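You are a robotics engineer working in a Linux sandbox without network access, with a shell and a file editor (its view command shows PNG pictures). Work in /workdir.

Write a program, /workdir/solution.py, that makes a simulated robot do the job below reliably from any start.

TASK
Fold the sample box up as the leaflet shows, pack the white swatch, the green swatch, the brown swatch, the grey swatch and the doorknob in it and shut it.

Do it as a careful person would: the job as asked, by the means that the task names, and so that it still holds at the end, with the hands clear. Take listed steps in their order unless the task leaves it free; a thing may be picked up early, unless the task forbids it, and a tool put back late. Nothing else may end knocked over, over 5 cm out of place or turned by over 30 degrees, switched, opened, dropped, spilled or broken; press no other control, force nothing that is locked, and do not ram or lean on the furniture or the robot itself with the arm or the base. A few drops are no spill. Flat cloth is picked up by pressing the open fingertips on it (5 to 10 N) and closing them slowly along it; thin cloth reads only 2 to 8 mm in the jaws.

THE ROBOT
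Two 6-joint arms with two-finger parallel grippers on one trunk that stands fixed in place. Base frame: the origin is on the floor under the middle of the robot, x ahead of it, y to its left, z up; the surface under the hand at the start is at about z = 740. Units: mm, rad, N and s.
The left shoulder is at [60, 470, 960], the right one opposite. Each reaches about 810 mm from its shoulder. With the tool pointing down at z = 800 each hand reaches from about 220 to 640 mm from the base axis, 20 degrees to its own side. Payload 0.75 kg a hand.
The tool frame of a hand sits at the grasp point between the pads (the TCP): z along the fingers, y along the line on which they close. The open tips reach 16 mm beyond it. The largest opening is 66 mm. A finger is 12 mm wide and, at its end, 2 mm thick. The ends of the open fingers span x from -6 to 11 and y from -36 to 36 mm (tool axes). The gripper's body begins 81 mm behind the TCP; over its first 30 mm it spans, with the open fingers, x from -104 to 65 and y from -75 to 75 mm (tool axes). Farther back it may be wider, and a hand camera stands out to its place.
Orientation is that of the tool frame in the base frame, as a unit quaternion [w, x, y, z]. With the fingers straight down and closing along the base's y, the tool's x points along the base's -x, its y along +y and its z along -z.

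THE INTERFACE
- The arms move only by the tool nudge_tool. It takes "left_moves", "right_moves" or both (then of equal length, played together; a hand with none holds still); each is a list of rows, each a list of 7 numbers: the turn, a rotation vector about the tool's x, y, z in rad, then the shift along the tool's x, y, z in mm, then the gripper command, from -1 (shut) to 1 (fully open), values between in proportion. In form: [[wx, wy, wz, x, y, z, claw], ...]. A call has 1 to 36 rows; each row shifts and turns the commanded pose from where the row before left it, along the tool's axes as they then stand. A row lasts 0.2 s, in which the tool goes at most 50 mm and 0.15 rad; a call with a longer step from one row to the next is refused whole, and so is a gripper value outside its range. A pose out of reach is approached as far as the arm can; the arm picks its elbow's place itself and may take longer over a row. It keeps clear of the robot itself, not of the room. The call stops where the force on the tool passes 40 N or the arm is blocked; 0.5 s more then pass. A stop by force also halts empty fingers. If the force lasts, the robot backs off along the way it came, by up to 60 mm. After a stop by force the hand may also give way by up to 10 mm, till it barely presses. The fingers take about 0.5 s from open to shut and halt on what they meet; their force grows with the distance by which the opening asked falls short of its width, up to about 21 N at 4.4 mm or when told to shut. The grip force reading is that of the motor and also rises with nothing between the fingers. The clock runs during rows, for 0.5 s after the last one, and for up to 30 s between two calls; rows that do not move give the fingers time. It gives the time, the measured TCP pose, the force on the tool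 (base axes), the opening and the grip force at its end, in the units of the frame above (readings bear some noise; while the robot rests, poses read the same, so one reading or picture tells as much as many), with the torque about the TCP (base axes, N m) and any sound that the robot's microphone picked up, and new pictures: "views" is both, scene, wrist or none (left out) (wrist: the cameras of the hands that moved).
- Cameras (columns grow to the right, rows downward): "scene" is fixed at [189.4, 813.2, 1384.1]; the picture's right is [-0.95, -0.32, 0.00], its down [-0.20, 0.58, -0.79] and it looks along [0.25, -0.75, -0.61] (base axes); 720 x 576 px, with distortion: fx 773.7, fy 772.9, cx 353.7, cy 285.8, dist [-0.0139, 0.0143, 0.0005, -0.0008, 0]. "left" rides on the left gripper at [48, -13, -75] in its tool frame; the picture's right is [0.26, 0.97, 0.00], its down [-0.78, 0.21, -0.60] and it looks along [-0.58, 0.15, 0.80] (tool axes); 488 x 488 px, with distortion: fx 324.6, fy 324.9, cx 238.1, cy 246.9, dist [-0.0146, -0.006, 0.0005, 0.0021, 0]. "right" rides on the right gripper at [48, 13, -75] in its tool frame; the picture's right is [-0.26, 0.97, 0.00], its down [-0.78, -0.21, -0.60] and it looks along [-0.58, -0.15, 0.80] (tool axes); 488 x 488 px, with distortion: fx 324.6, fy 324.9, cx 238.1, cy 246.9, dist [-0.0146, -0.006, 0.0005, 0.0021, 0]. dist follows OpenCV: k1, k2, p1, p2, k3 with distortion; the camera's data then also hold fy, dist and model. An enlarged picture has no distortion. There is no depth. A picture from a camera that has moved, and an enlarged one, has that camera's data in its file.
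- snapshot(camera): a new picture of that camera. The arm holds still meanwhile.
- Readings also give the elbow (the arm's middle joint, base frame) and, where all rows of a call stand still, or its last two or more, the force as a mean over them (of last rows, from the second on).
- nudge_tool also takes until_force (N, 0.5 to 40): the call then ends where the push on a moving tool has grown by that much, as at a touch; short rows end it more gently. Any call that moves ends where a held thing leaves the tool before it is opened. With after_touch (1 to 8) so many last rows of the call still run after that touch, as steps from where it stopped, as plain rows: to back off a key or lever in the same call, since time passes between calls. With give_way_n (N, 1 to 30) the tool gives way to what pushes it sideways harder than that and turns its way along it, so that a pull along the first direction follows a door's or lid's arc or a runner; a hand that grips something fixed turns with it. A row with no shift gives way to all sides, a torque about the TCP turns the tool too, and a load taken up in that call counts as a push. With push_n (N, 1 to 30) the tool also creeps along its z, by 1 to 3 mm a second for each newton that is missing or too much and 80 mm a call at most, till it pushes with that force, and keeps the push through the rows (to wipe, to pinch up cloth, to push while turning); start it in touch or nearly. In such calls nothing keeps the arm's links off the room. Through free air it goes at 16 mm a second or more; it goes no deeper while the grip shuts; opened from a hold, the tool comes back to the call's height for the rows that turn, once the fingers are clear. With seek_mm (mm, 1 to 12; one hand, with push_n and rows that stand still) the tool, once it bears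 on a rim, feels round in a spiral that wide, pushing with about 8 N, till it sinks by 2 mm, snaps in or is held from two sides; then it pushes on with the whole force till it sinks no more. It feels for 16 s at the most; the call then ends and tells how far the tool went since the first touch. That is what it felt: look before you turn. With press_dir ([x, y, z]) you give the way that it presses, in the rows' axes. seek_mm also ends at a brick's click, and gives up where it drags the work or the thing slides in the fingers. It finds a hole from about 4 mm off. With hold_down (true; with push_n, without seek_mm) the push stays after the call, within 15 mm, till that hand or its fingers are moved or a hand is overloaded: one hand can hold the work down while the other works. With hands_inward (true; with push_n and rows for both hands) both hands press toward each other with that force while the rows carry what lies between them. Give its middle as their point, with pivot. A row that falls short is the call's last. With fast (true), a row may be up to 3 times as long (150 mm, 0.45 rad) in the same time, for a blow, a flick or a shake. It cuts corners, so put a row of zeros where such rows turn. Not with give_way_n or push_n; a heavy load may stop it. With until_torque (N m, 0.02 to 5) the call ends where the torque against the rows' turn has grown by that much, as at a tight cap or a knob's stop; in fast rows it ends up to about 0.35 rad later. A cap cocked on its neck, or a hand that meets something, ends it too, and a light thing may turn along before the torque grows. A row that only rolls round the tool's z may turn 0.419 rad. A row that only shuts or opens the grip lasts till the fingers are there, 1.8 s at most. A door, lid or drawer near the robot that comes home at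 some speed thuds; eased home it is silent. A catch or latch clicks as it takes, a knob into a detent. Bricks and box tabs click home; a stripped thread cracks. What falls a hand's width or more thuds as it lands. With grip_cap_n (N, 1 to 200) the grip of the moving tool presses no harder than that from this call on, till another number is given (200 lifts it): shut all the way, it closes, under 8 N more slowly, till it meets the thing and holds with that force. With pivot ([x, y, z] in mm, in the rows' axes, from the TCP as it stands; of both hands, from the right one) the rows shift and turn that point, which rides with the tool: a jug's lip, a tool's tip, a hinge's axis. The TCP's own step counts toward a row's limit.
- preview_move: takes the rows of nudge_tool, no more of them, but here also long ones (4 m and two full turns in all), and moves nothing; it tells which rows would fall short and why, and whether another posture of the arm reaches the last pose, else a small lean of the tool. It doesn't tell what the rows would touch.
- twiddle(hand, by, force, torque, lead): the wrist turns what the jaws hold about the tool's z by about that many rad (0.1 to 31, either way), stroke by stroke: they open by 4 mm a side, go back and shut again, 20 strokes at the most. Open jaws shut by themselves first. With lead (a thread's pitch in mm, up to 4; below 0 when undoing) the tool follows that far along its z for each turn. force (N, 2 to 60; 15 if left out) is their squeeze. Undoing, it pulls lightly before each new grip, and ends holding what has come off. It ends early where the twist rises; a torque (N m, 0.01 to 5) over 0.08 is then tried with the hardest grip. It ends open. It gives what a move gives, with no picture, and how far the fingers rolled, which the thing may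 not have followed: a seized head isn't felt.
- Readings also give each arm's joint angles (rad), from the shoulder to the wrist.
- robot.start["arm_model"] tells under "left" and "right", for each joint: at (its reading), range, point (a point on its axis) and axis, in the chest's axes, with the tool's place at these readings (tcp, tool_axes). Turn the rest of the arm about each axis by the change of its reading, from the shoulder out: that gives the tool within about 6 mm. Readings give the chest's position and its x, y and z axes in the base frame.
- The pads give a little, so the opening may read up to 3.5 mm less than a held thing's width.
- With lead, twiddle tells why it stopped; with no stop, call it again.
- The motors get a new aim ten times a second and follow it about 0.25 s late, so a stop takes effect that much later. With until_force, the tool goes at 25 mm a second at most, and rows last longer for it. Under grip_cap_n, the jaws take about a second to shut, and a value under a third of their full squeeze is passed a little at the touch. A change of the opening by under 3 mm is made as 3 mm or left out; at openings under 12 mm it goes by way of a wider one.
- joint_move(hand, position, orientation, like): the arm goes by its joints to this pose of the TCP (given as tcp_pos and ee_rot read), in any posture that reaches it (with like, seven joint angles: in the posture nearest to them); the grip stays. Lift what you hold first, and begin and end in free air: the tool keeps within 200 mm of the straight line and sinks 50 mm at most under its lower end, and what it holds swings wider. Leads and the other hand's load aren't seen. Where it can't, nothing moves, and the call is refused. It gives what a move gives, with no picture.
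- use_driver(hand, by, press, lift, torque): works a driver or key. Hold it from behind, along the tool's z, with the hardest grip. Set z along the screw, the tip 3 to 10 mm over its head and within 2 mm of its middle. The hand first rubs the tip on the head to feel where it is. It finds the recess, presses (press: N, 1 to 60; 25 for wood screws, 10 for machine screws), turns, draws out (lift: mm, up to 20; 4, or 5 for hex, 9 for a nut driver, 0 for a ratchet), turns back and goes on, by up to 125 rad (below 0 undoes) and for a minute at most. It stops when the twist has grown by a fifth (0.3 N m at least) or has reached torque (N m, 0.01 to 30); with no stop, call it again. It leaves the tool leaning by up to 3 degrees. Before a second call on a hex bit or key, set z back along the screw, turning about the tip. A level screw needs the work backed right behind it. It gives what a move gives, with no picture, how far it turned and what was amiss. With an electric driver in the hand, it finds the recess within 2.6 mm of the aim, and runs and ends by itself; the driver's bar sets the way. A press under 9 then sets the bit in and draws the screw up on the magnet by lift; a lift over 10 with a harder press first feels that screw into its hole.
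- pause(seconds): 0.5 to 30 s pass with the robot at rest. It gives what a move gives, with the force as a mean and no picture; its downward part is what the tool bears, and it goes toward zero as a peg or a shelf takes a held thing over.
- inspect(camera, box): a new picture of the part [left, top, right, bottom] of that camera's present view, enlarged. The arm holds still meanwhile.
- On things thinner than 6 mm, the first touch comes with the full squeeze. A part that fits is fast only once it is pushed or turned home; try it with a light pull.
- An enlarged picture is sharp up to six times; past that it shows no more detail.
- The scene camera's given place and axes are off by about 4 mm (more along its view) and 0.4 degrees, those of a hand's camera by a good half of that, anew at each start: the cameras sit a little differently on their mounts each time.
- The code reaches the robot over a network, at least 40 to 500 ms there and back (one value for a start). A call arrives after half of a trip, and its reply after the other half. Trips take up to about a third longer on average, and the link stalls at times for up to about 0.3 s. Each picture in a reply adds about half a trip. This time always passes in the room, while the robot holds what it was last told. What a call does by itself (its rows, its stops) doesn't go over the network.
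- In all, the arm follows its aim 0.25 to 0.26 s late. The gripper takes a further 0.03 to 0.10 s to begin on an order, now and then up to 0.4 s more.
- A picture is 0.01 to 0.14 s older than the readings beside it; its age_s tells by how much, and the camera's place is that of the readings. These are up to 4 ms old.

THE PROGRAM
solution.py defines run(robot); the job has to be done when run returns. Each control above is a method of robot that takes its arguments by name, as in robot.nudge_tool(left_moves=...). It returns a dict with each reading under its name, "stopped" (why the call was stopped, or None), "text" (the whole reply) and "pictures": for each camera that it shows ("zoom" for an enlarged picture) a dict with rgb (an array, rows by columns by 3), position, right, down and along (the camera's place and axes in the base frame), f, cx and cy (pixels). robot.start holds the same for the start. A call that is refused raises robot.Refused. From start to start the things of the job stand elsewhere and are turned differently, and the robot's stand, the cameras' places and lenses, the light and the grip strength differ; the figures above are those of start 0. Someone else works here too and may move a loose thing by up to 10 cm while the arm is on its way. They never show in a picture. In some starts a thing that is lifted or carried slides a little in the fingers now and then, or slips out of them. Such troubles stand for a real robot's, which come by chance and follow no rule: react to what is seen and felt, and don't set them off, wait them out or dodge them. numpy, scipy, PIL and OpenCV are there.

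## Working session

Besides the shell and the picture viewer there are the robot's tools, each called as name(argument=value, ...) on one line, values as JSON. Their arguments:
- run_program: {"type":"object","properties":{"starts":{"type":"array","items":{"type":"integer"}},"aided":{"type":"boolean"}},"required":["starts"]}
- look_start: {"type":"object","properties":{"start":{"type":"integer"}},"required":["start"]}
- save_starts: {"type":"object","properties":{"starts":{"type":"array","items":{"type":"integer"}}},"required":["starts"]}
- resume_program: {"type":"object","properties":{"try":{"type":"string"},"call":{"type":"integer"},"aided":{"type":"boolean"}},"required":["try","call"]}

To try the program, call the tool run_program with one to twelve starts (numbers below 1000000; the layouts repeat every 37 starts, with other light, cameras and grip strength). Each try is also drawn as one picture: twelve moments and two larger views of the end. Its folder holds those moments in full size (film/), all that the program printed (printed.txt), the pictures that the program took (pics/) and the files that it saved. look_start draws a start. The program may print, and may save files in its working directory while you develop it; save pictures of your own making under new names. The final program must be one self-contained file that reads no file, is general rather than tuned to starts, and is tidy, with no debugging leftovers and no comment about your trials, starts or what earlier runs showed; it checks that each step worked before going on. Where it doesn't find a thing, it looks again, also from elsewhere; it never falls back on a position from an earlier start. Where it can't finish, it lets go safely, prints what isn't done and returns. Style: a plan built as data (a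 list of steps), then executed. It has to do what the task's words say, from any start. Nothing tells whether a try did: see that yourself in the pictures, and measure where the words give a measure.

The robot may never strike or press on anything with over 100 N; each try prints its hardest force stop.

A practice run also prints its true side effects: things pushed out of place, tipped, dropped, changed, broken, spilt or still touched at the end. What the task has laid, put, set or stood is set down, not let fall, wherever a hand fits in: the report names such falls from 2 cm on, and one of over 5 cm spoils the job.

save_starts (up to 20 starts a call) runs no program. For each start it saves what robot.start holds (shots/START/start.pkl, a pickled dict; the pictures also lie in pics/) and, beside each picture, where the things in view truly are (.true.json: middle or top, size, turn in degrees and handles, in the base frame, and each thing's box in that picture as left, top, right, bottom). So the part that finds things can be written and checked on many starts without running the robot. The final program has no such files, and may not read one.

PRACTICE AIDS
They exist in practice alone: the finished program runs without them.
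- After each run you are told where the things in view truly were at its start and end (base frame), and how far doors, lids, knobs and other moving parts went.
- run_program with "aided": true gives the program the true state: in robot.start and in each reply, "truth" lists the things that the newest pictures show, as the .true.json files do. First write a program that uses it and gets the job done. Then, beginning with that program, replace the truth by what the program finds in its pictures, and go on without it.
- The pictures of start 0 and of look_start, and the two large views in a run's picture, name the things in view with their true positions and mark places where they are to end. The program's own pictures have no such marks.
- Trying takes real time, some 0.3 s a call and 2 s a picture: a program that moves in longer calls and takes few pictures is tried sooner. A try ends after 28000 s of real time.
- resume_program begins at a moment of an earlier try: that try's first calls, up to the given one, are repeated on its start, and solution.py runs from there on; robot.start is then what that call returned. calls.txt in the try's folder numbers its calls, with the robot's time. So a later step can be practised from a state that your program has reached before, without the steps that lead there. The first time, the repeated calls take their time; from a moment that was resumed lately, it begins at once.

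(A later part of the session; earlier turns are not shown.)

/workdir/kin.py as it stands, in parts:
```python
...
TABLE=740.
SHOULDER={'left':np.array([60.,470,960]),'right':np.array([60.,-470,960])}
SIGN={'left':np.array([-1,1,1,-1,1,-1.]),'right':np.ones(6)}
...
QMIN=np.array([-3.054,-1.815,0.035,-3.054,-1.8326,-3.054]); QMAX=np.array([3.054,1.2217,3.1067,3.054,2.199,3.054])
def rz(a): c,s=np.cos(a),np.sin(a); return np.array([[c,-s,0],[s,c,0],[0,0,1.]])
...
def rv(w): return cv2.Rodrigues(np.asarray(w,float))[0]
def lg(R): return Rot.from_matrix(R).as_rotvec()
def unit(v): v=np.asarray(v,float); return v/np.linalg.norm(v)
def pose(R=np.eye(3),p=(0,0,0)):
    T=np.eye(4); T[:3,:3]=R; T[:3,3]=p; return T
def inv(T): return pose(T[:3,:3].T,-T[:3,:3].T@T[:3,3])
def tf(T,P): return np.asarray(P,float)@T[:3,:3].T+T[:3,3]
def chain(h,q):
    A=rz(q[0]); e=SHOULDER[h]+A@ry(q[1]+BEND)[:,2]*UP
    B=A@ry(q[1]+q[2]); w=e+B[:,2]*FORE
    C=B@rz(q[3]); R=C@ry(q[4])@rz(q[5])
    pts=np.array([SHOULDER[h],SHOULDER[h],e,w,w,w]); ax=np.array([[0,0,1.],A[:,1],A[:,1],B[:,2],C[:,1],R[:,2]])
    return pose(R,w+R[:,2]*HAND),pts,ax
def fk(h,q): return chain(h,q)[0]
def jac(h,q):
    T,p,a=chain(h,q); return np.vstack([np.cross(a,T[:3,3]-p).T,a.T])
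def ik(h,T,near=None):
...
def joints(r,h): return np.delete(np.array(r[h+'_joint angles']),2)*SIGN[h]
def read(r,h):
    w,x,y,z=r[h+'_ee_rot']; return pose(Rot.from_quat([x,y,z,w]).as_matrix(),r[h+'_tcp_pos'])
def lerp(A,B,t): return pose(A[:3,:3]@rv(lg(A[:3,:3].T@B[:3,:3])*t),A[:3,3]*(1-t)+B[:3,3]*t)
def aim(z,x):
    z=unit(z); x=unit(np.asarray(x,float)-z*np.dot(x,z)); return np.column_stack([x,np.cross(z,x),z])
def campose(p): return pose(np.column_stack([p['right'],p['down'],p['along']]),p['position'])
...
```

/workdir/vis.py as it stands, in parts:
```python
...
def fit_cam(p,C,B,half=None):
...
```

View /tmp/a.png

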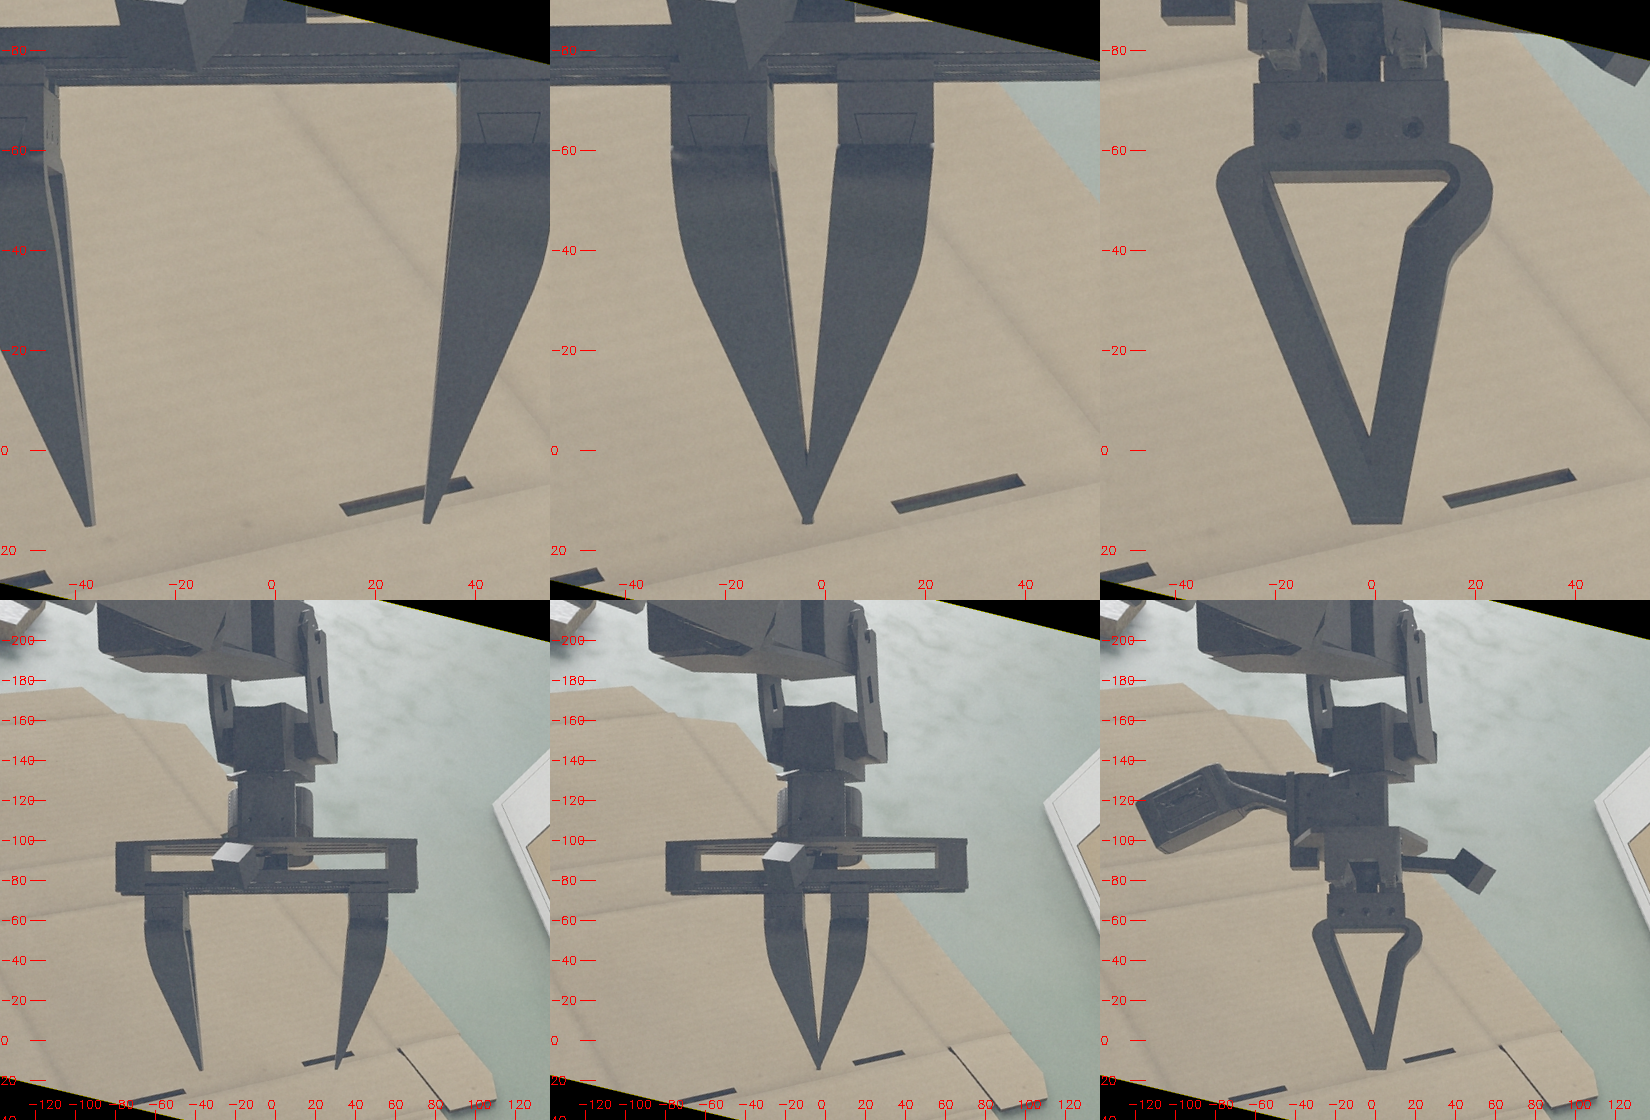

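```bash
cd /workdir
cat > rig.py <<'E'
from vis import *
from scipy.optimize import least_squares
D=np.pi/180
QMID={h:np.array([-.9*SIGN[h][0]*-1*-1,.4,1.6,0,1.1,0]) for h in SIGN}
QMID={'left':np.array([-.9,.4,1.6,0,1.1,0]),'right':np.array([.9,.4,1.6,0,1.1,0])}
SIG=np.r_[np.array([2,1.2,1.2,4,2,4])*D,[.004]*6,[1.]*3,[.2*D]*3,[1.3]*3]
def small(x): return pose(rv(x[:3]),x[3:6])
def delta(T): return np.r_[lg(T[:3,:3]),T[:3,3]]
def flat(b): return pose(rz(b[2]),[b[0],b[1],TABLE])
class Arm:
    def __init__(s,h,r):
        s.h=h; s.x=np.zeros(21); s.grip=1.; s.play=np.array([.22,.5,.38,.34,.22,.32])*D
        s.q=np.delete(r['arm_model'][h]['at'],2)*SIGN[h] if 'arm_model' in r else joints(r,h)
        s.cmd=fk(h,s.q); s.want=s.q.copy(); s.lead=np.zeros(6); s.mount=inv(read(r,h))@campose(r['pictures'][h]) if h in r['pictures'] else None
    def true(s,q=None,x=None):
        q=s.q if q is None else q; x=s.x if x is None else x
        T=fk(s.h,q+x[:6]+x[6:12]*(q-QMID[s.h])); T[:3,3]+=x[12:15]; return T
    def cam(s,q=None,x=None):
        return s.true(q,x)@s.mount@small((s.x if x is None else x)[15:])
    def motor(s,T,near):
        q=ik(s.h,pose(T[:3,:3],T[:3,3]-s.x[12:15]),near+s.x[:6])
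        if q is None: raise ValueError(f'{s.h} out of reach {T[:3,3].round()}')
        q=(q-s.x[:6]+s.x[6:12]*QMID[s.h])/(1+s.x[6:12])
        if (q<QMIN+.01).any() or (q>QMAX-.01).any(): raise ValueError(f'{s.h} joint limit {(q/D).round()}')
        return q
    def aimed(s): return s.true(s.want)
    def row(s,q,g):
        s.lead=np.clip(s.lead+6*(q-s.want),-s.play,s.play); s.want=q; s.grip=g
        T=fk(s.h,q+s.lead); d=delta(inv(s.cmd)@T); s.cmd=T
        return [*map(float,d),float(g)]
class Rig:
    def __init__(s,robot):
        s.robot=robot; s.r=robot.start; s.arm={h:Arm(h,s.r) for h in SIGN}; s.obs=[]; s.boxes=[]; s.fixed=[]
    def take(s,r):
        s.r=r
        for h,a in s.arm.items():
            if h+'_tcp_pos' in r:
                q=joints(r,h); T=read(r,h); J=jac(h,q); e=np.r_[T[:3,3]-fk(h,q)[:3,3],lg(T[:3,:3]@fk(h,q)[:3,:3].T)]
                W=np.diag([1/.08]*3+[1/.0012]*3); A=np.vstack([W@J,np.eye(6)/.0012])
                a.q=q+np.linalg.lstsq(A,np.r_[W@e,np.zeros(6)],rcond=None)[0]
        return r
    def move(s,step=30,views=None,hold=1,**paths):
        legs=max(len(p) if isinstance(p,list) else 1 for p in paths.values()); seq={h:[] for h in paths}; last={h:(s.arm[h].aimed(),s.arm[h].grip) for h in paths}
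        for k in range(legs):
            nxt={}; n=1
            for h,p in paths.items():
                p=p if isinstance(p,list) else [p]; w=p[min(k,len(p)-1)]
                nxt[h]=(w[0] if w[0] is not None else last[h][0],w[1]) if isinstance(w,tuple) else (w,last[h][1])
                d=delta(inv(last[h][0])@nxt[h][0]); n=max(n,int(np.ceil(max(np.linalg.norm(d[3:])/step,np.linalg.norm(d[:3])/min(.125,step*.008)))))
            for h in paths:
                seq[h]+=[(lerp(last[h][0],nxt[h][0],(i+1)/n),last[h][1]+(nxt[h][1]-last[h][1])*(i+1)/n) for i in range(n)]
            last=nxt
        rows={}
        for h in paths:
            a=s.arm[h]; qs=[]; q=a.want
            for T,g in seq[h]+seq[h][-1:]*hold: q=a.motor(T,q); qs.append((q,g))
            rows[h]=qs
        n=len(rows[h])
        for i in range(0,n,36):
            kw={h+'_moves':[s.arm[h].row(q,g) for q,g in rows[h][i:i+36]] for h in paths}
            if views and i+36>=n: kw['views']=views
            r=s.take(s.robot.nudge_tool(**kw))
            if r['stopped']:
                print('STOP',r['stopped'][:110])
                for h in paths: a=s.arm[h]; a.cmd=fk(h,a.q); a.want=a.q.copy(); a.lead[:]=0
                break
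        return r
    def settle(s,*hs,views=None):
        for h in hs:
            a=s.arm[h]; lag=(a.want+a.lead-a.q)*np.sign(a.lead); ok=np.abs(a.lead)>.99*a.play
            a.play=np.where(ok,np.clip(.5*a.play+.5*lag,.1*D,1.2*D),a.play); a.lead=np.clip(a.lead,-a.play,a.play)
    def observe(s,h,p,k=-1,wide=False):
        a=s.arm[h]; f=fit_cam(p,a.cam(),flat(s.boxes[k]))
        if f is None or f['rms']>.5 or f['n']<40: print('bad view',h,f and (f['n'],f['rms'])); return None
        cov=np.linalg.inv(f['H']/.6**2+np.eye(6)*1e-6)+np.diag([(.05*D)**2]*3+[.3**2]*3)
        s.obs.append((h,a.q.copy(),k%len(s.boxes),inv(flat(s.boxes[k]))@f['C'],np.linalg.cholesky(np.linalg.inv(cov)).T))
        s.solve(); return f
    def solve(s):
        def res(x):
            X={'left':x[:21],'right':x[21:42]}; B=x[42:].reshape(-1,3)
            return np.concatenate([W@delta(inv(flat(B[k])@Z)@s.arm[h].cam(q,X[h])) for h,q,k,Z,W in s.obs]+[x[:21]/SIG,x[21:42]/SIG]+[(B[k]-b)/sg for k,(b,sg) in enumerate(s.fixed)])
        r=least_squares(res,np.r_[s.arm['left'].x,s.arm['right'].x,np.ravel(s.boxes)],method='lm',x_scale=np.r_[SIG,SIG,[1,1,.01]*len(s.boxes)],xtol=1e-4,ftol=1e-4)
        s.arm['left'].x=r.x[:21]; s.arm['right'].x=r.x[21:42]; s.boxes=list(r.x[42:].reshape(-1,3)); s.cost=2*r.cost
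def truth_box(tr):
    T={t['name']:t for t in tr}; b=T['sample box']; a=(b['yaw']%360-180)*D
    if 'sample box inner wall' in T and 'sample box lid' in T and abs(T['sample box back wall']['now'])<2 and abs(T['sample box front wall']['now'])<2:
        d=np.array(T['sample box inner wall']['centre'])-np.array(T['sample box lid']['centre']); a=np.arctan2(d[1],d[0])-np.pi/2
    return np.array([*b['centre'][:2],a])
SHORT={'right side':'nS','left side':'fS','right front ear':'nFE','left front ear':'fFE','right back ear':'nBE','left back ear':'fBE','front wall':'F','wall top':'T','inner wall':'I','back wall':'B','lid':'L','right lid wing':'nW','left lid wing':'fW','lid flap':'LF'}
def brief(r):
    o=[]
    for t in r.get('truth',[]):
        n=t['name']
        if n=='sample box': o.insert(0,'box%s y%.0f t%s'%([int(v) for v in t['centre']],t['yaw']%360-180,t['tilt']))
        elif 'now' in t and abs(t['now'])>.4: o.append('%s=%.0f'%(SHORT.get(n[11:],n),t['now']))
    return ' '.join(o)
DOWN=np.array([0,0,-1.])
def home(h): return pose(aim(DOWN,[-1,0,0]),[300,330 if h=='left' else -330,980])
def calibrate(g):
    b=truth_box(g.robot.start['truth']); g.boxes=[b]; g.fixed=[(b,np.array([.5,.5,.2*D]))]; B=flat(b)
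    g.move(left=home('left'),right=home('right'),step=40)
    for h,sg,v0 in (('left',1,60),('right',-1,-170)):
        for p,look in [((-90,sg*130,230),(0,0,0)),((-120,sg*10,180),(0,0,0)),((0,sg*130,170),(-20,sg*10,0)),((-70,sg*80,130),(-50,sg*20,0))]:
            p=tf(B,np.add(p,[0,v0,0])); look=tf(B,np.add(look,[0,v0,0])); rad=unit((p-SHOULDER[h])*[1,1,0])
            T=pose(aim(DOWN+.2*rad,p-look),p)
            r=g.move(step=40,views='wrist',hold=2,**{h:T}); g.settle(h); g.observe(h,r['pictures'][h])
        g.move(step=40,**{h:home(h)})
    for h,a in g.arm.items(): print(h,(a.x[:6]/D).round(1),a.x[18:].round(1),(a.play/D).round(2))
    print('cost',round(g.cost,1))
def tip(R,p,off=(0,0,15.5)): return pose(R,np.asarray(p,float)-R@np.asarray(off,float))
E
cat > solution.py <<'E'
import sys; sys.path.insert(0,'/workdir')
from rig import *
import pickle
def run(robot):
    g=Rig(robot); calibrate(g); B=flat(g.boxes[0]); L,R=g.arm['left'],g.arm['right']
    def P(z,x,p): return B@tip(aim(z,x),p)
    def rep(n,r=None):
        r=r or g.r
        print(n,'L',tf(inv(B)@L.true(),[0,0,15.5]).round(1),np.round(r['left_ft_force']),'R',tf(inv(B)@R.true(),[0,0,15.5]).round(1),brief(r))
    hz=[.3,.6,-1]
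    g.move(right=[(P(hz,[-1,0,0],[-40,-70,80]),-1),P(hz,[-1,0,0],[-40,-70,20])]); g.move(right=P(hz,[-1,0,0],[-40,-70,-2]),step=6,hold=2); rep('hold')
    z=[0,-.9,-1]; x=[-1,0,0]
    g.move(left=[(P(z,x,[0,220,80]),-1),P(z,x,[0,215,15])]); rep('above')
    g.move(left=P(z,x,[0,213,-1]),step=5,hold=2,views='both'); rep('down')
    for p in [(0,204,-1),(0,200,-1),(0,197,-1),(0,194,0),(0,193,4),(0,192,8),(0,190,14),(0,185,20),(0,175,26),(0,160,30),(0,140,30),(0,120,30),(0,100,30),(0,80,40),(0,120,60),(0,220,60)]:
        g.move(left=P(z,x,p),step=4,hold=1,views='wrist'); rep(p)
    rep('pause',g.take(robot.nudge_tool(left_moves=[[0,0,0,0,0,0,-1]]*30,views='both')))
    pickle.dump((g.arm,g.boxes),open('state.pkl','wb'))
E
```

```text
(no output)
```

run_program(starts=[0], aided=true)

```text
start 0: the program ran to its end; ended at 84 s after 32 calls; force stops 0; side effects: sample box is still touched; picture: runs/007_start0/film.png
truly, at the start (base frame, mm): sample box middle [403.0, 48.0, 741.0], turned 162.0 degrees; white swatch middle [587.0, 275.0, 749.0], turned 50.0 degrees; sample box inside top [402.0, 47.0, 743.0], turned 162.0 degrees; green swatch middle [374.0, 354.0, 749.0], turned -99.0 degrees; brown swatch middle [550.0, 411.0, 749.0], turned 48.0 degrees; grey swatch middle [320.0, -428.0, 749.0], turned -66.0 degrees; doorknob middle [465.0, -490.0, 751.0], turned -36.0 degrees; sample box back wall middle [367.0, -63.0, 741.0], turned to -0.0 degrees (shut 90.0, open 0.0); sample box right front ear middle [313.0, 200.0, 741.0], turned to -0.0 degrees (shut 90.0, open 0.0); sample box lid middle [333.0, -170.0, 741.0], turned to 0.0 degrees (shut 90.0, open 0.0); sample box right side middle [277.0, 89.0, 741.0], turned to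 0.0 degrees (shut 90.0, open 0.0); sample box right back ear middle [241.0, -23.0, 741.0], turned to 0.0 degrees (shut 90.0, open 0.0); sample box right lid wing middle [216.0, -136.0, 741.0], turned to 0.0 degrees (shut 90.0, open 0.0); sample box front wall middle [439.0, 160.0, 741.0], turned to -0.0 degrees (shut 90.0, open 0.0); sample box wall top middle [447.0, 187.0, 741.0], turned to -0.0 degrees (shut 90.0, open 0.0); sample box inner wall middle [456.0, 214.0, 741.0], turned to -0.0 degrees (shut 90.0, open 0.0)
truly, at the end (base frame, mm): sample box middle [407.0, 55.0, 741.0], turned 162.0 degrees; white swatch middle [587.0, 275.0, 749.0], turned 50.0 degrees; sample box inside top [406.0, 53.0, 743.0], turned 162.0 degrees; green swatch middle [374.0, 354.0, 749.0], turned -99.0 degrees; brown swatch middle [550.0, 411.0, 749.0], turned 48.0 degrees; sample box back wall middle [370.0, -57.0, 741.0], turned to 0.0 degrees (shut 90.0, open 0.0); sample box inner wall middle [461.0, 221.0, 742.0], turned to -0.0 degrees (shut 90.0, open 0.0); sample box right back ear middle [245.0, -15.0, 742.0], turned to 0.0 degrees (shut 90.0, open 0.0); sample box wall top middle [452.0, 194.0, 742.0], turned to -0.0 degrees (shut 90.0, open 0.0); sample box right side middle [281.0, 96.0, 742.0], turned to 0.0 degrees (shut 90.0, open 0.0); sample box front wall middle [443.0, 166.0, 742.0], turned to 0.0 degrees (shut 90.0, open 0.0); sample box lid middle [335.0, -163.0, 742.0], turned to -0.0 degrees (shut 90.0, open 0.0); sample box right lid wing middle [218.0, -129.0, 742.0], turned to 0.0 degrees (shut 90.0, open 0.0); sample box left back ear middle [496.0, -97.0, 742.0], turned to 0.0 degrees (shut 90.0, open 0.0); sample box right front ear middle [318.0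, 207.0, 742.0], turned to 0.0 degrees (shut 90.0, open 0.0); sample box left front ear middle [569.0, 125.0, 742.0], turned to -0.0 degrees (shut 90.0, open 0.0)
truly, parts that move: sample box back wall turns from 90 (shut) to 0 (open) degrees: -0 at the start, -0 to -0 on the way, 0 at the end; sample box right front ear turns from 90 (shut) to 0 (open) degrees: -0 at the start, -0 to -0 on the way, 0 at the end; sample box lid turns from 90 (shut) to 0 (open) degrees: 0 at the start, 0 to 0 on the way, -0 at the end; sample box right side turns from 90 (shut) to 0 (open) degrees: 0 at the start, 0 to 0 on the way, 0 at the end; sample box right back ear turns from 90 (shut) to 0 (open) degrees: 0 at the start, 0 to 0 on the way, 0 at the end; sample box right lid wing turns from 90 (shut) to 0 (open) degrees: 0 at the start, 0 to 0 on the way, 0 at the end; sample box front wall turns from 90 (shut) to 0 (open) degrees: -0 at the start, -0 to -0 on the way, 0 at the end; sample box wall top turns from 90 (shut) to 0 (open) degrees: -0 at the start, -0 to -0 on the way, -0 at the end
left [-0.1  0.1  0.4  0.2 -1.1 -0.9] [2.1 1.2 2.3] [0.26 0.49 0.35 0.1  0.1  0.46]
right [-0.2 -0.9  1.   1.9 -2.   1.5] [-0.   1.8  1.3] [0.25 0.54 0.41 0.16 0.1  0.15]
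cost 35.5
hold L [-186.1  237.4  224.5] [ 2. -1. -0.] R [-37.6 -64.    8. ] box[406, 53, 741] y-18 t0
above L [ -0.8 210.9  14.9] [-8.  2.  4.] R [-37.5 -63.5   8. ] box[406, 53, 741] y-18 t0
down L [  0.4 208.9  -1.8] [-7.  3.  4.] R [-37.8 -63.1   8. ] box[406, 53, 741] y-18 t0
(0, 204, -1) L [  0.7 205.6  -2.2] [ 6.  2. -0.] R [-37.7 -62.9   8. ] box[406, 53, 741] y-18 t0
(0, 200, -1) L [  2.  205.5  -2.1] [ 6.  3. -0.] R [-37.7 -62.9   8. ] box[406, 53, 741] y-18 t0
(0, 197, -1) L [  3.1 205.7  -2.3] [ 8.  4. -1.] R [-37.6 -62.8   8. ] box[406, 53, 741] y-18 t0
(0, 194, 0) L [  3.5 205.8  -2.3] [10.  4. -1.] R [-37.6 -62.8   8. ] box[406, 53, 741] y-18 t0
(0, 193, 4) L [ -1.1 186.7   1.7] [ 5. -1. -5.] R [-37.6 -62.7   8. ] box[406, 53, 741] y-18 t0
(0, 192, 8) L [ -2.4 186.6   3.5] [ 6. -2. -6.] R [-37.6 -62.6   8. ] box[406, 54, 741] y-18 t0
(0, 190, 14) L [ -0.5 186.6   9.6] [ 8. -2. -7.] R [-37.6 -62.5   8. ] box[406, 54, 741] y-18 t0
(0, 185, 20) L [ -0.9 181.4  16.3] [ 7. -2. -6.] R [-37.5 -62.4   7.8] box[406, 54, 741] y-18 t0
(0, 175, 26) L [ -0.5 171.7  22. ] [ 9. -2. -6.] R [-37.5 -62.3   7.8] box[406, 54, 741] y-18 t0
(0, 160, 30) L [ -1.3 156.9  25.7] [ 8. -2. -6.] R [-37.5 -62.2   7.8] box[406, 54, 741] y-18 t0
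(0, 140, 30) L [ -1.6 137.4  26.6] [ 0.  0. -4.] R [-37.5 -62.2   7.8] box[406, 54, 741] y-18 t0
(0, 120, 30) L [1.000e-01 1.175e+02 2.850e+01] [-7.  4.  2.] R [-37.4 -62.1   7.8] box[406, 54, 741] y-18 t0
(0, 100, 30) L [ 0.3 97.4 29.6] [-8.  4.  3.] R [-37.4 -62.    7.8] box[406, 54, 741] y-18 t0
(0, 80, 40) L [-1.4 78.4 35.9] [ 1.  1. -5.] R [-37.4 -61.9   7.8] box[407, 54, 741] y-18 t0
(0, 120, 60) L [ -0.9 116.8  56.6] [ 8. -5. -6.] R [-37.6 -61.8   7.8] box[407, 54, 741] y-18 t0
(0, 220, 60) L [ -0.3 215.7  59.8] [-9.  0.  3.] R [-37.6 -61.5   7.8] box[407, 55, 741] y-18 t0
pause L [  0.3 216.3  59.8] [-6.  1.  3.] R [-37.7 -61.3   7.8] box[407, 55, 741] y-18 t0
```

```bash
cd /workdir; head -c 1800 $(ls -d runs/* | tail -1)/printed.txt
```

```text
left [-0.1  0.1  0.4  0.2 -1.1 -0.9] [2.1 1.2 2.3] [0.26 0.49 0.35 0.1  0.1  0.46]
right [-0.2 -0.9  1.   1.9 -2.   1.5] [-0.   1.8  1.3] [0.25 0.54 0.41 0.16 0.1  0.15]
cost 35.5
hold L [-186.1  237.4  224.5] [ 2. -1. -0.] R [-37.6 -64.    8. ] box[406, 53, 741] y-18 t0
above L [ -0.8 210.9  14.9] [-8.  2.  4.] R [-37.5 -63.5   8. ] box[406, 53, 741] y-18 t0
down L [  0.4 208.9  -1.8] [-7.  3.  4.] R [-37.8 -63.1   8. ] box[406, 53, 741] y-18 t0
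(0, 204, -1) L [  0.7 205.6  -2.2] [ 6.  2. -0.] R [-37.7 -62.9   8. ] box[406, 53, 741] y-18 t0
(0, 200, -1) L [  2.  205.5  -2.1] [ 6.  3. -0.] R [-37.7 -62.9   8. ] box[406, 53, 741] y-18 t0
(0, 197, -1) L [  3.1 205.7  -2.3] [ 8.  4. -1.] R [-37.6 -62.8   8. ] box[406, 53, 741] y-18 t0
(0, 194, 0) L [  3.5 205.8  -2.3] [10.  4. -1.] R [-37.6 -62.8   8. ] box[406, 53, 741] y-18 t0
(0, 193, 4) L [ -1.1 186.7   1.7] [ 5. -1. -5.] R [-37.6 -62.7   8. ] box[406, 53, 741] y-18 t0
(0, 192, 8) L [ -2.4 186.6   3.5] [ 6. -2. -6.] R [-37.6 -62.6   8. ] box[406, 54, 741] y-18 t0
(0, 190, 14) L [ -0.5 186.6   9.6] [ 8. -2. -7.] R [-37.6 -62.5   8. ] box[406, 54, 741] y-18 t0
(0, 185, 20) L [ -0.9 181.4  16.3] [ 7. -2. -6.] R [-37.5 -62.4   7.8] box[406, 54, 741] y-18 t0
(0, 175, 26) L [ -0.5 171.7  22. ] [ 9. -2. -6.] R [-37.5 -62.3   7.8] box[406, 54, 741] y-18 t0
(0, 160, 30) L [ -1.3 156.9  25.7] [ 8. -2. -6.] R [-37.5 -62.2   7.8] box[406, 54, 741] y-18 t0
(0, 140, 30) L [ -1.6 137.4  26.6] [ 0.  0. -4.] R [-37.5 -62.2   7.8] box[406, 54, 741] y-18 t0
(0, 120, 30) L [1.000e-01 1.175e+02 2.850e+01] [-7.  4.  2.] R [-37.4 -62.1   7.8] box[406, 54, 741] y-18 t0
(0, 100, 30) L [ 0.3 97.4 29.6] [-8.  4.  3.] R [-37.4 -62.    7.8] box[406, 54, 741] y-18 t0
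(0, 80, 40) L [-1.4 78.4 35.9] [ 1.  1. -5.] R [-37.4 -61.9   7.8] box[407, 54, 74
```

```bash
cd /workdir; cat > mont.py <<'E'
import cv2,numpy as np,glob,sys
# usage: mont.py run cols width names...
run=sys.argv[1]
if run=='last': run=sorted(glob.glob('runs/*'))[-1]
elif not run.startswith('runs'): run=sorted(glob.glob(f'runs/{run}*'))[-1]
cols=int(sys.argv[2]); W=int(sys.argv[3]); fs=[]
for n in sys.argv[4:]: fs+=sorted(glob.glob(f'{run}/pics/{n}.png') or glob.glob(f'{run}/film/{n}.png') or glob.glob(f'{run}/{n}.png'))
ims=[]
for f in fs:
    m=cv2.imread(f); k=W/m.shape[1]; m=cv2.resize(m,None,fx=k,fy=k,interpolation=cv2.INTER_AREA if k<1 else cv2.INTER_CUBIC)
    m=(255*(m/255.)**.8).astype('u1'); cv2.putText(m,f.split('/')[-1][:-4],(3,14),0,.5,(0,255,255),1); ims.append(m)
H=max(m.shape[0] for m in ims); ims=[np.pad(m,((0,H-m.shape[0]),(0,W-m.shape[1]),(0,0))) for m in ims]
while len(ims)%cols: ims.append(ims[0]*0)
cv2.imwrite('/tmp/a.png',np.vstack([np.hstack(ims[i:i+cols]) for i in range(0,len(ims),cols)]))
E
ls runs/007_start0/pics | grep png | tr '\n' ' '; python3 mont.py last 3 488 009_scene 009_left 012_left 013_left 014_left 016_left
```

```text
000_left.png 000_right.png 000_scene.png 002_left.png 004_left.png 005_left.png 007_left.png 010_right.png 011_right.png 012_right.png 014_right.png 021_left.png 021_scene.png 022_left.png 023_left.png 024_left.png 025_left.png 027_left.png 028_left.png 029_left.png 030_left.png 032_left.png 033_left.png 034_left.png 036_left.png 037_left.png 038_left.png 040_left.png 041_left.png 043_left.png 043_scene.png Traceback (most recent call last):
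  File "/workdir/mont.py", line 12, in <module>
    H=max(m.shape[0] for m in ims); ims=[np.pad(m,((0,H-m.shape[0]),(0,W-m.shape[1]),(0,0))) for m in ims]
ValueError: max() iterable argument is empty
```

View /tmp/a.png

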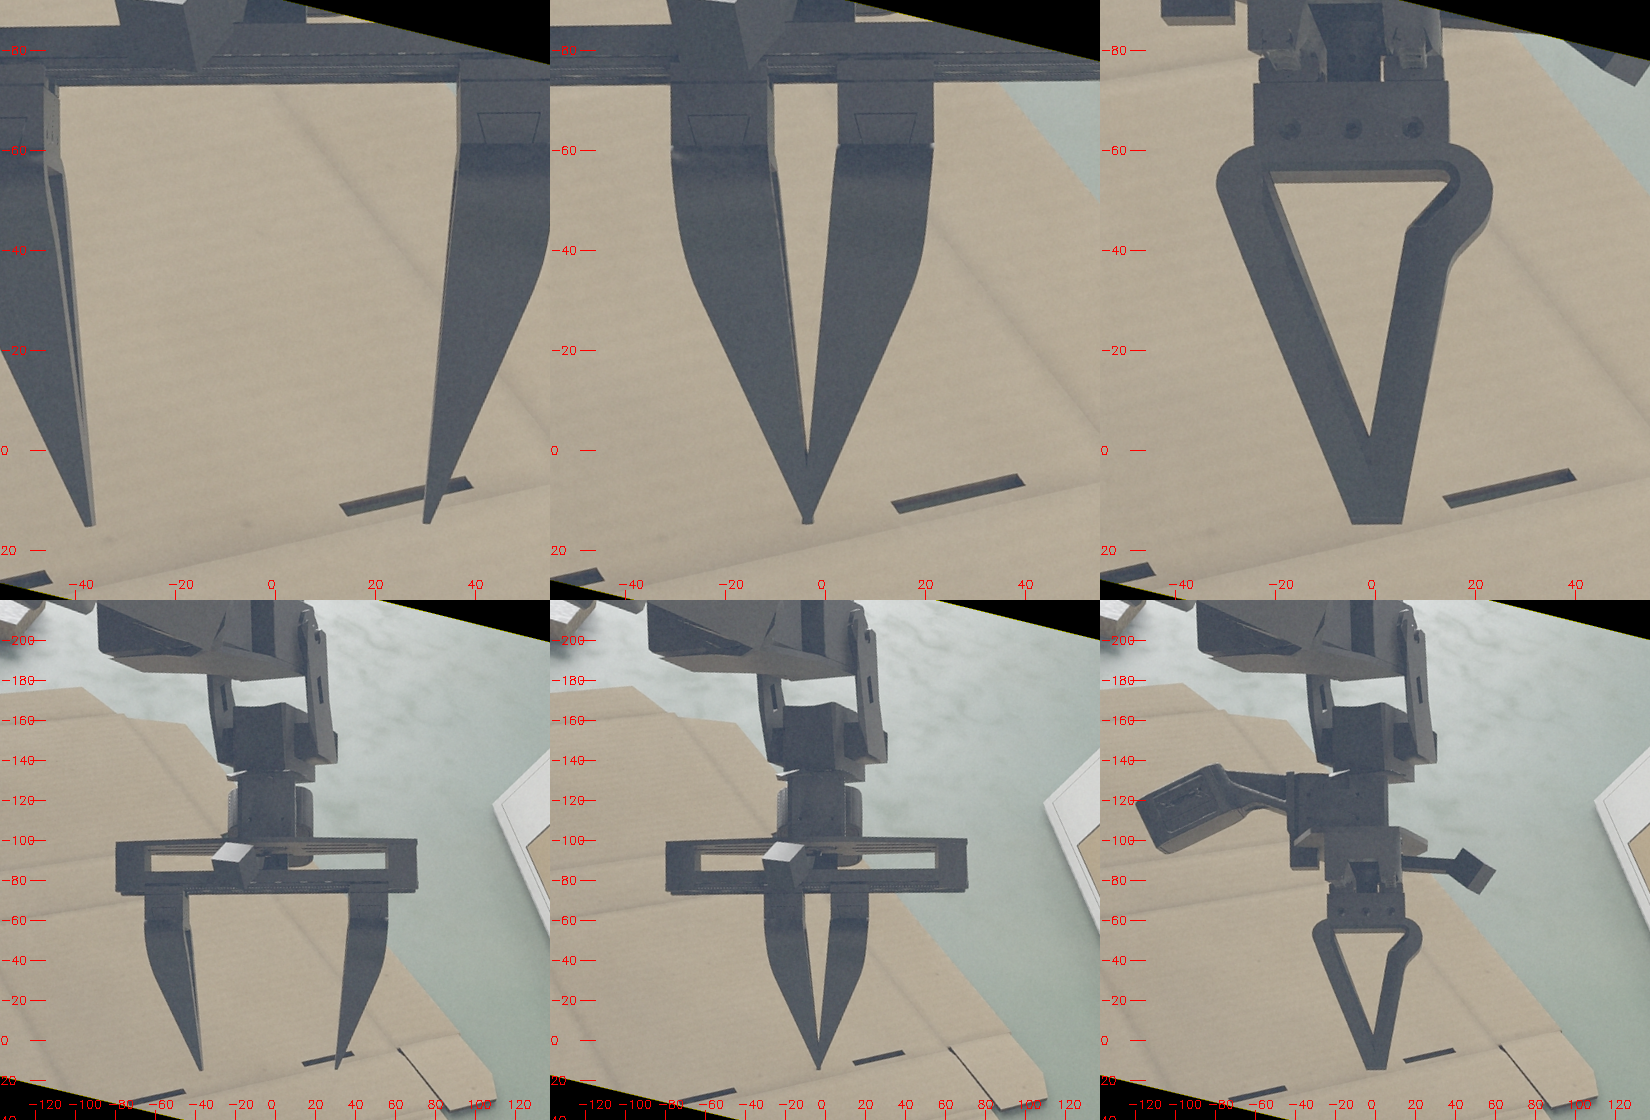

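```bash
cd /workdir; rm /tmp/a.png; python3 mont.py last 3 488 021_scene 021_left 025_left
```

```text
(no output)
```

View /tmp/a.png

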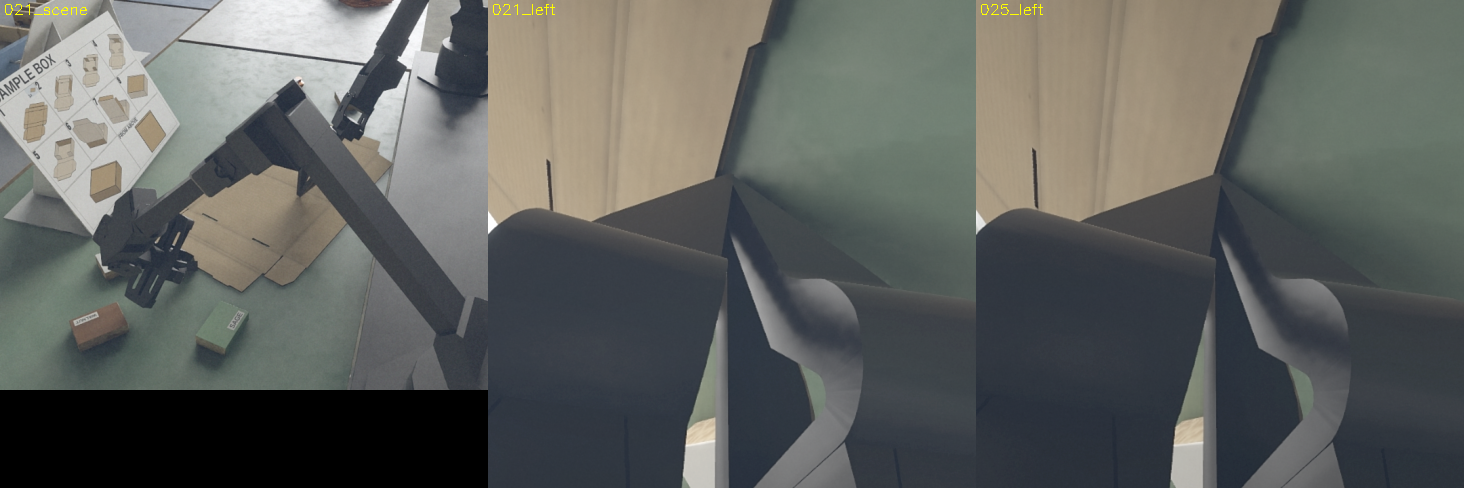

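```bash
cd /workdir; cat > fr.py <<'E'
from rig import *
import pickle
np.set_printoptions(precision=2,suppress=True,linewidth=200)
def grav(h,q):
    T,p,a=chain(h,q); m=[(0.8,(p[1]+p[2])/2,2),(0.9,(p[2]+p[3])/2,3),(0.9,tf(T,[-10,0,-115]),6)]
    t=np.zeros(6)
    for w,c,k in m: t[:k]+=(np.cross(c-p[:k],[0,0,-9.81*w])*a[:k]).sum(1)/1000
    return t
for s in (4,17,26):
    st,log=pickle.load(open(f'runs/005_start{s}/cal.pkl','rb'))
    for h in SIGN:
        L=[r for r in log if r['h']==h]; rows=[]
        for a,b in zip(L,L[1:]):
            q=joints(b,h); qc=ik(h,b['cmd'],q); q1=ik(h,lerp(a['cmd'],b['cmd'],.75),qc); q2=ik(h,lerp(a['cmd'],b['cmd'],.97),qc)
            rows.append(np.stack([(qc-q)/D,np.sign(qc-q1)*(np.abs(qc-q1)>1.5*D)*(np.sign(qc-q2)==np.sign(qc-q1)),grav(h,q),(qc-q1)/D]))
        A=np.array(rows); print(s,h)
        for j in range(6):
            a=A[A[:,1,j]!=0][:,:,j]; X=np.c_[a[:,1],np.ones(len(a))]; c=np.linalg.lstsq(X,a[:,0],rcond=None)[0]
            X2=np.c_[a[:,1],a[:,1]*abs(a[:,2]),a[:,2]]; c2=np.linalg.lstsq(X2,a[:,0],rcond=None)[0]
            print('  j',j,len(a),c,(a[:,0]-X@c).std().round(3),'|',c2,(a[:,0]-X2@c2).std().round(3),'g',a[:,2].mean().round(2))
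E
python3 fr.py
```

```text
4 left
  j 0 20 [0.23 0.08] 0.146 | [0.23 0.   0.  ] 0.146 g 0.0
  j 1 18 [ 0.61 -0.14] 0.352 | [-0.27  0.13 -0.04] 0.232 g 6.78
  j 2 23 [ 0.47 -0.12] 0.271 | [-0.05  0.14 -0.03] 0.27 g 3.7
  j 3 22 [-0.03 -0.24] 0.337 | [ 0.29 -1.02  0.73] 0.292 g -0.11
  j 4 20 [ 0.11 -0.18] 0.225 | [0.08 0.44 0.43] 0.224 g 0.02
  j 5 23 [0.28 0.02] 0.33 | [ 0.47 -6.73  1.86] 0.309 g 0.0
4 right
  j 0 19 [0.16 0.  ] 0.125 | [0.16 0.   0.  ] 0.125 g 0.0
  j 1 18 [ 0.5  -0.05] 0.31 | [-0.65  0.16 -0.03] 0.211 g 7.47
  j 2 23 [ 0.29 -0.04] 0.296 | [ 0.41 -0.03 -0.01] 0.296 g 3.84
  j 3 20 [0.12 0.02] 0.293 | [ 0.21 -0.17  0.45] 0.254 g 0.15
  j 4 21 [ 0.09 -0.19] 0.227 | [ 0.15 -0.16  0.22] 0.221 g 0.02
  j 5 19 [0.26 0.09] 0.235 | [ 0.22  1.04 -0.37] 0.235 g -0.01
17 left
  j 0 17 [0.31 0.02] 0.12 | [0.31 0.   0.  ] 0.12 g 0.0
  j 1 17 [ 0.6  -0.52] 0.539 | [-1.16  0.24 -0.09] 0.37 g 7.38
  j 2 18 [0.44 0.23] 0.366 | [-1.62  0.54  0.06] 0.345 g 3.83
  j 3 21 [ 0.17 -0.58] 0.309 | [ 0.29 -3.02 -1.76] 0.38 g -0.09
  j 4 20 [ 0.23 -0.31] 0.26 | [ 0.25  0.74 -0.02] 0.301 g 0.1
  j 5 22 [0.28 0.32] 0.294 | [ 0.4  -3.27 -4.6 ] 0.253 g -0.0
17 right
  j 0 15 [0.17 0.03] 0.329 | [0.16 0.   0.  ] 0.329 g 0.0
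  j 1 21 [ 0.38 -0.09] 0.366 | [-0.43  0.14 -0.05] 0.27 g 6.18
  j 2 23 [0.37 0.05] 0.4 | [ 3.25 -0.78  0.02] 0.368 g 3.72
  j 3 21 [ 0.02 -0.18] 0.278 | [-0.14  0.52 -0.13] 0.296 g 0.18
  j 4 21 [ 0.02 -0.11] 0.204 | [ 0.16 -0.68  0.15] 0.197 g -0.04
  j 5 20 [ 0.32 -0.03] 0.37 | [0.15 6.48 5.25] 0.332 g -0.01
26 left
  j 0 16 [0.21 0.04] 0.069 | [0.2 0.  0. ] 0.069 g 0.0
  j 1 17 [ 0.65 -0.36] 0.306 | [-0.12  0.11 -0.05] 0.221 g 7.12
  j 2 19 [0.56 0.  ] 0.202 | [ 1.02 -0.12 -0.  ] 0.201 g 3.84
  j 3 19 [-0.02 -0.28] 0.354 | [ 0.06 -1.85 -0.89] 0.373 g -0.09
  j 4 21 [ 0.09 -0.14] 0.2 | [0.14 0.33 0.45] 0.185 g 0.11
  j 5 21 [0.26 0.17] 0.365 | [ 0.24  0.96 -1.37] 0.366 g -0.0
26 right
  j 0 19 [0.21 0.1 ] 0.152 | [0.21 0.   0.  ] 0.152 g 0.0
  j 1 22 [0.38 0.15] 0.328 | [-0.4   0.12 -0.01] 0.295 g 6.45
  j 2 22 [ 0.21 -0.08] 0.394 | [ 0.95 -0.2  -0.02] 0.392 g 3.75
  j 3 21 [ 0.   -0.03] 0.332 | [-0.12  0.71  0.57] 0.295 g 0.15
  j 4 21 [ 0.05 -0.04] 0.337 | [-0.01  0.44  0.09] 0.336 g -0.01
  j 5 21 [0.22 0.11] 0.333 | [-0.07 11.29  0.53] 0.3 g -0.01
```

```bash
cd /workdir; cat > solution.py <<'E'
import sys; sys.path.insert(0,'/workdir')
from rig import *
import pickle
def run(robot):
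    g=Rig(robot); rng=np.random.default_rng(3); log=[]
    for a in g.arm.values(): a.play[:]=0
    g.move(left=home('left'),right=home('right'),step=40)
    for i in range(24):
        T={}
        for h,sg in (('left',1),('right',-1)):
            while True:
                p=np.array([rng.uniform(280,470),sg*rng.uniform(150,330),rng.uniform(860,900)]); rad=unit((p-SHOULDER[h])*[1,1,0])
                T[h]=pose(aim(DOWN+rad*rng.uniform(0,.8)+np.r_[rng.uniform(-.3,.3,2),0],rz(rng.uniform(-1,1))@-rad),p); q=ik(h,T[h])
                if q is not None and q[4]>.35 and q[2]>.6: break
        for k in range(5):
            if k:
                d=rng.normal(size=3); d=unit(d)*rng.uniform(8,25)
                T={h:pose(g.arm[h].aimed()[:3,:3],g.arm[h].aimed()[:3,3]+d) for h in T}
            w={h:a.want.copy() for h,a in g.arm.items()}; q0={h:a.q.copy() for h,a in g.arm.items()}
            st=[30,4,4,10,10][k]; r=g.move(step=st,hold=2,**T)
            for h,a in g.arm.items(): log.append((h,k,w[h],a.want.copy(),q0[h],a.q.copy(),np.r_[r.get(h+'_mean force',r[h+'_ft_force']),r[h+'_moment']]))
    pickle.dump(log,open('fr.pkl','wb'))
E
cat > fr2.py <<'E'
from rig import *
import pickle,glob
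np.set_printoptions(precision=2,suppress=True,linewidth=200)
def grav(h,q):
    T,p,a=chain(h,q); m=[(0.8,(p[1]+p[2])/2,2),(0.9,(p[2]+p[3])/2,3),(0.9,tf(T,[-10,0,-115]),6)]
    t=np.zeros(6)
    for w,c,k in m: t[:k]+=(np.cross(c-p[:k],[0,0,-9.81*w])*a[:k]).sum(1)/1000
    return t
for f in sorted(glob.glob('runs/*/fr.pkl')):
    log=pickle.load(open(f,'rb'))
    for h in SIGN:
        L=[l for l in log if l[0]==h]; E=np.array([l[3]-l[5] for l in L])/D; S=np.array([l[5]-l[4] for l in L])/D; K=np.array([l[1] for l in L])
        tau=np.array([jac(h,l[5]).T@(l[6]*[1e-3,1e-3,1e-3,1,1,1]) for l in L]); G=np.array([grav(h,l[5]) for l in L]); print(f,h)
        for j in range(6):
            X=np.c_[tau[:,j],np.ones(len(L)),G[:,j]]; c=np.linalg.lstsq(X,E[:,j],rcond=None)[0]
            m=(np.abs(S[:,j])>.3)&(K>0); s=np.sign(S[m,j]); X2=np.c_[s,np.ones(m.sum())]; c2=np.linalg.lstsq(X2,E[m,j],rcond=None)[0]
            X3=np.c_[s,s*abs(G[m,j]),np.ones(m.sum())]; c3=np.linalg.lstsq(X3,E[m,j],rcond=None)[0]
            print('  j',j,'e~tau,1,g',c,(E[:,j]-X@c).std().round(3),'| e~sgn,1',m.sum(),c2,(E[m,j]-X2@c2).std().round(3),'| s,s|g|,1',c3,(E[m,j]-X3@c3).std().round(3))
E
```

```text
(no output)
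```

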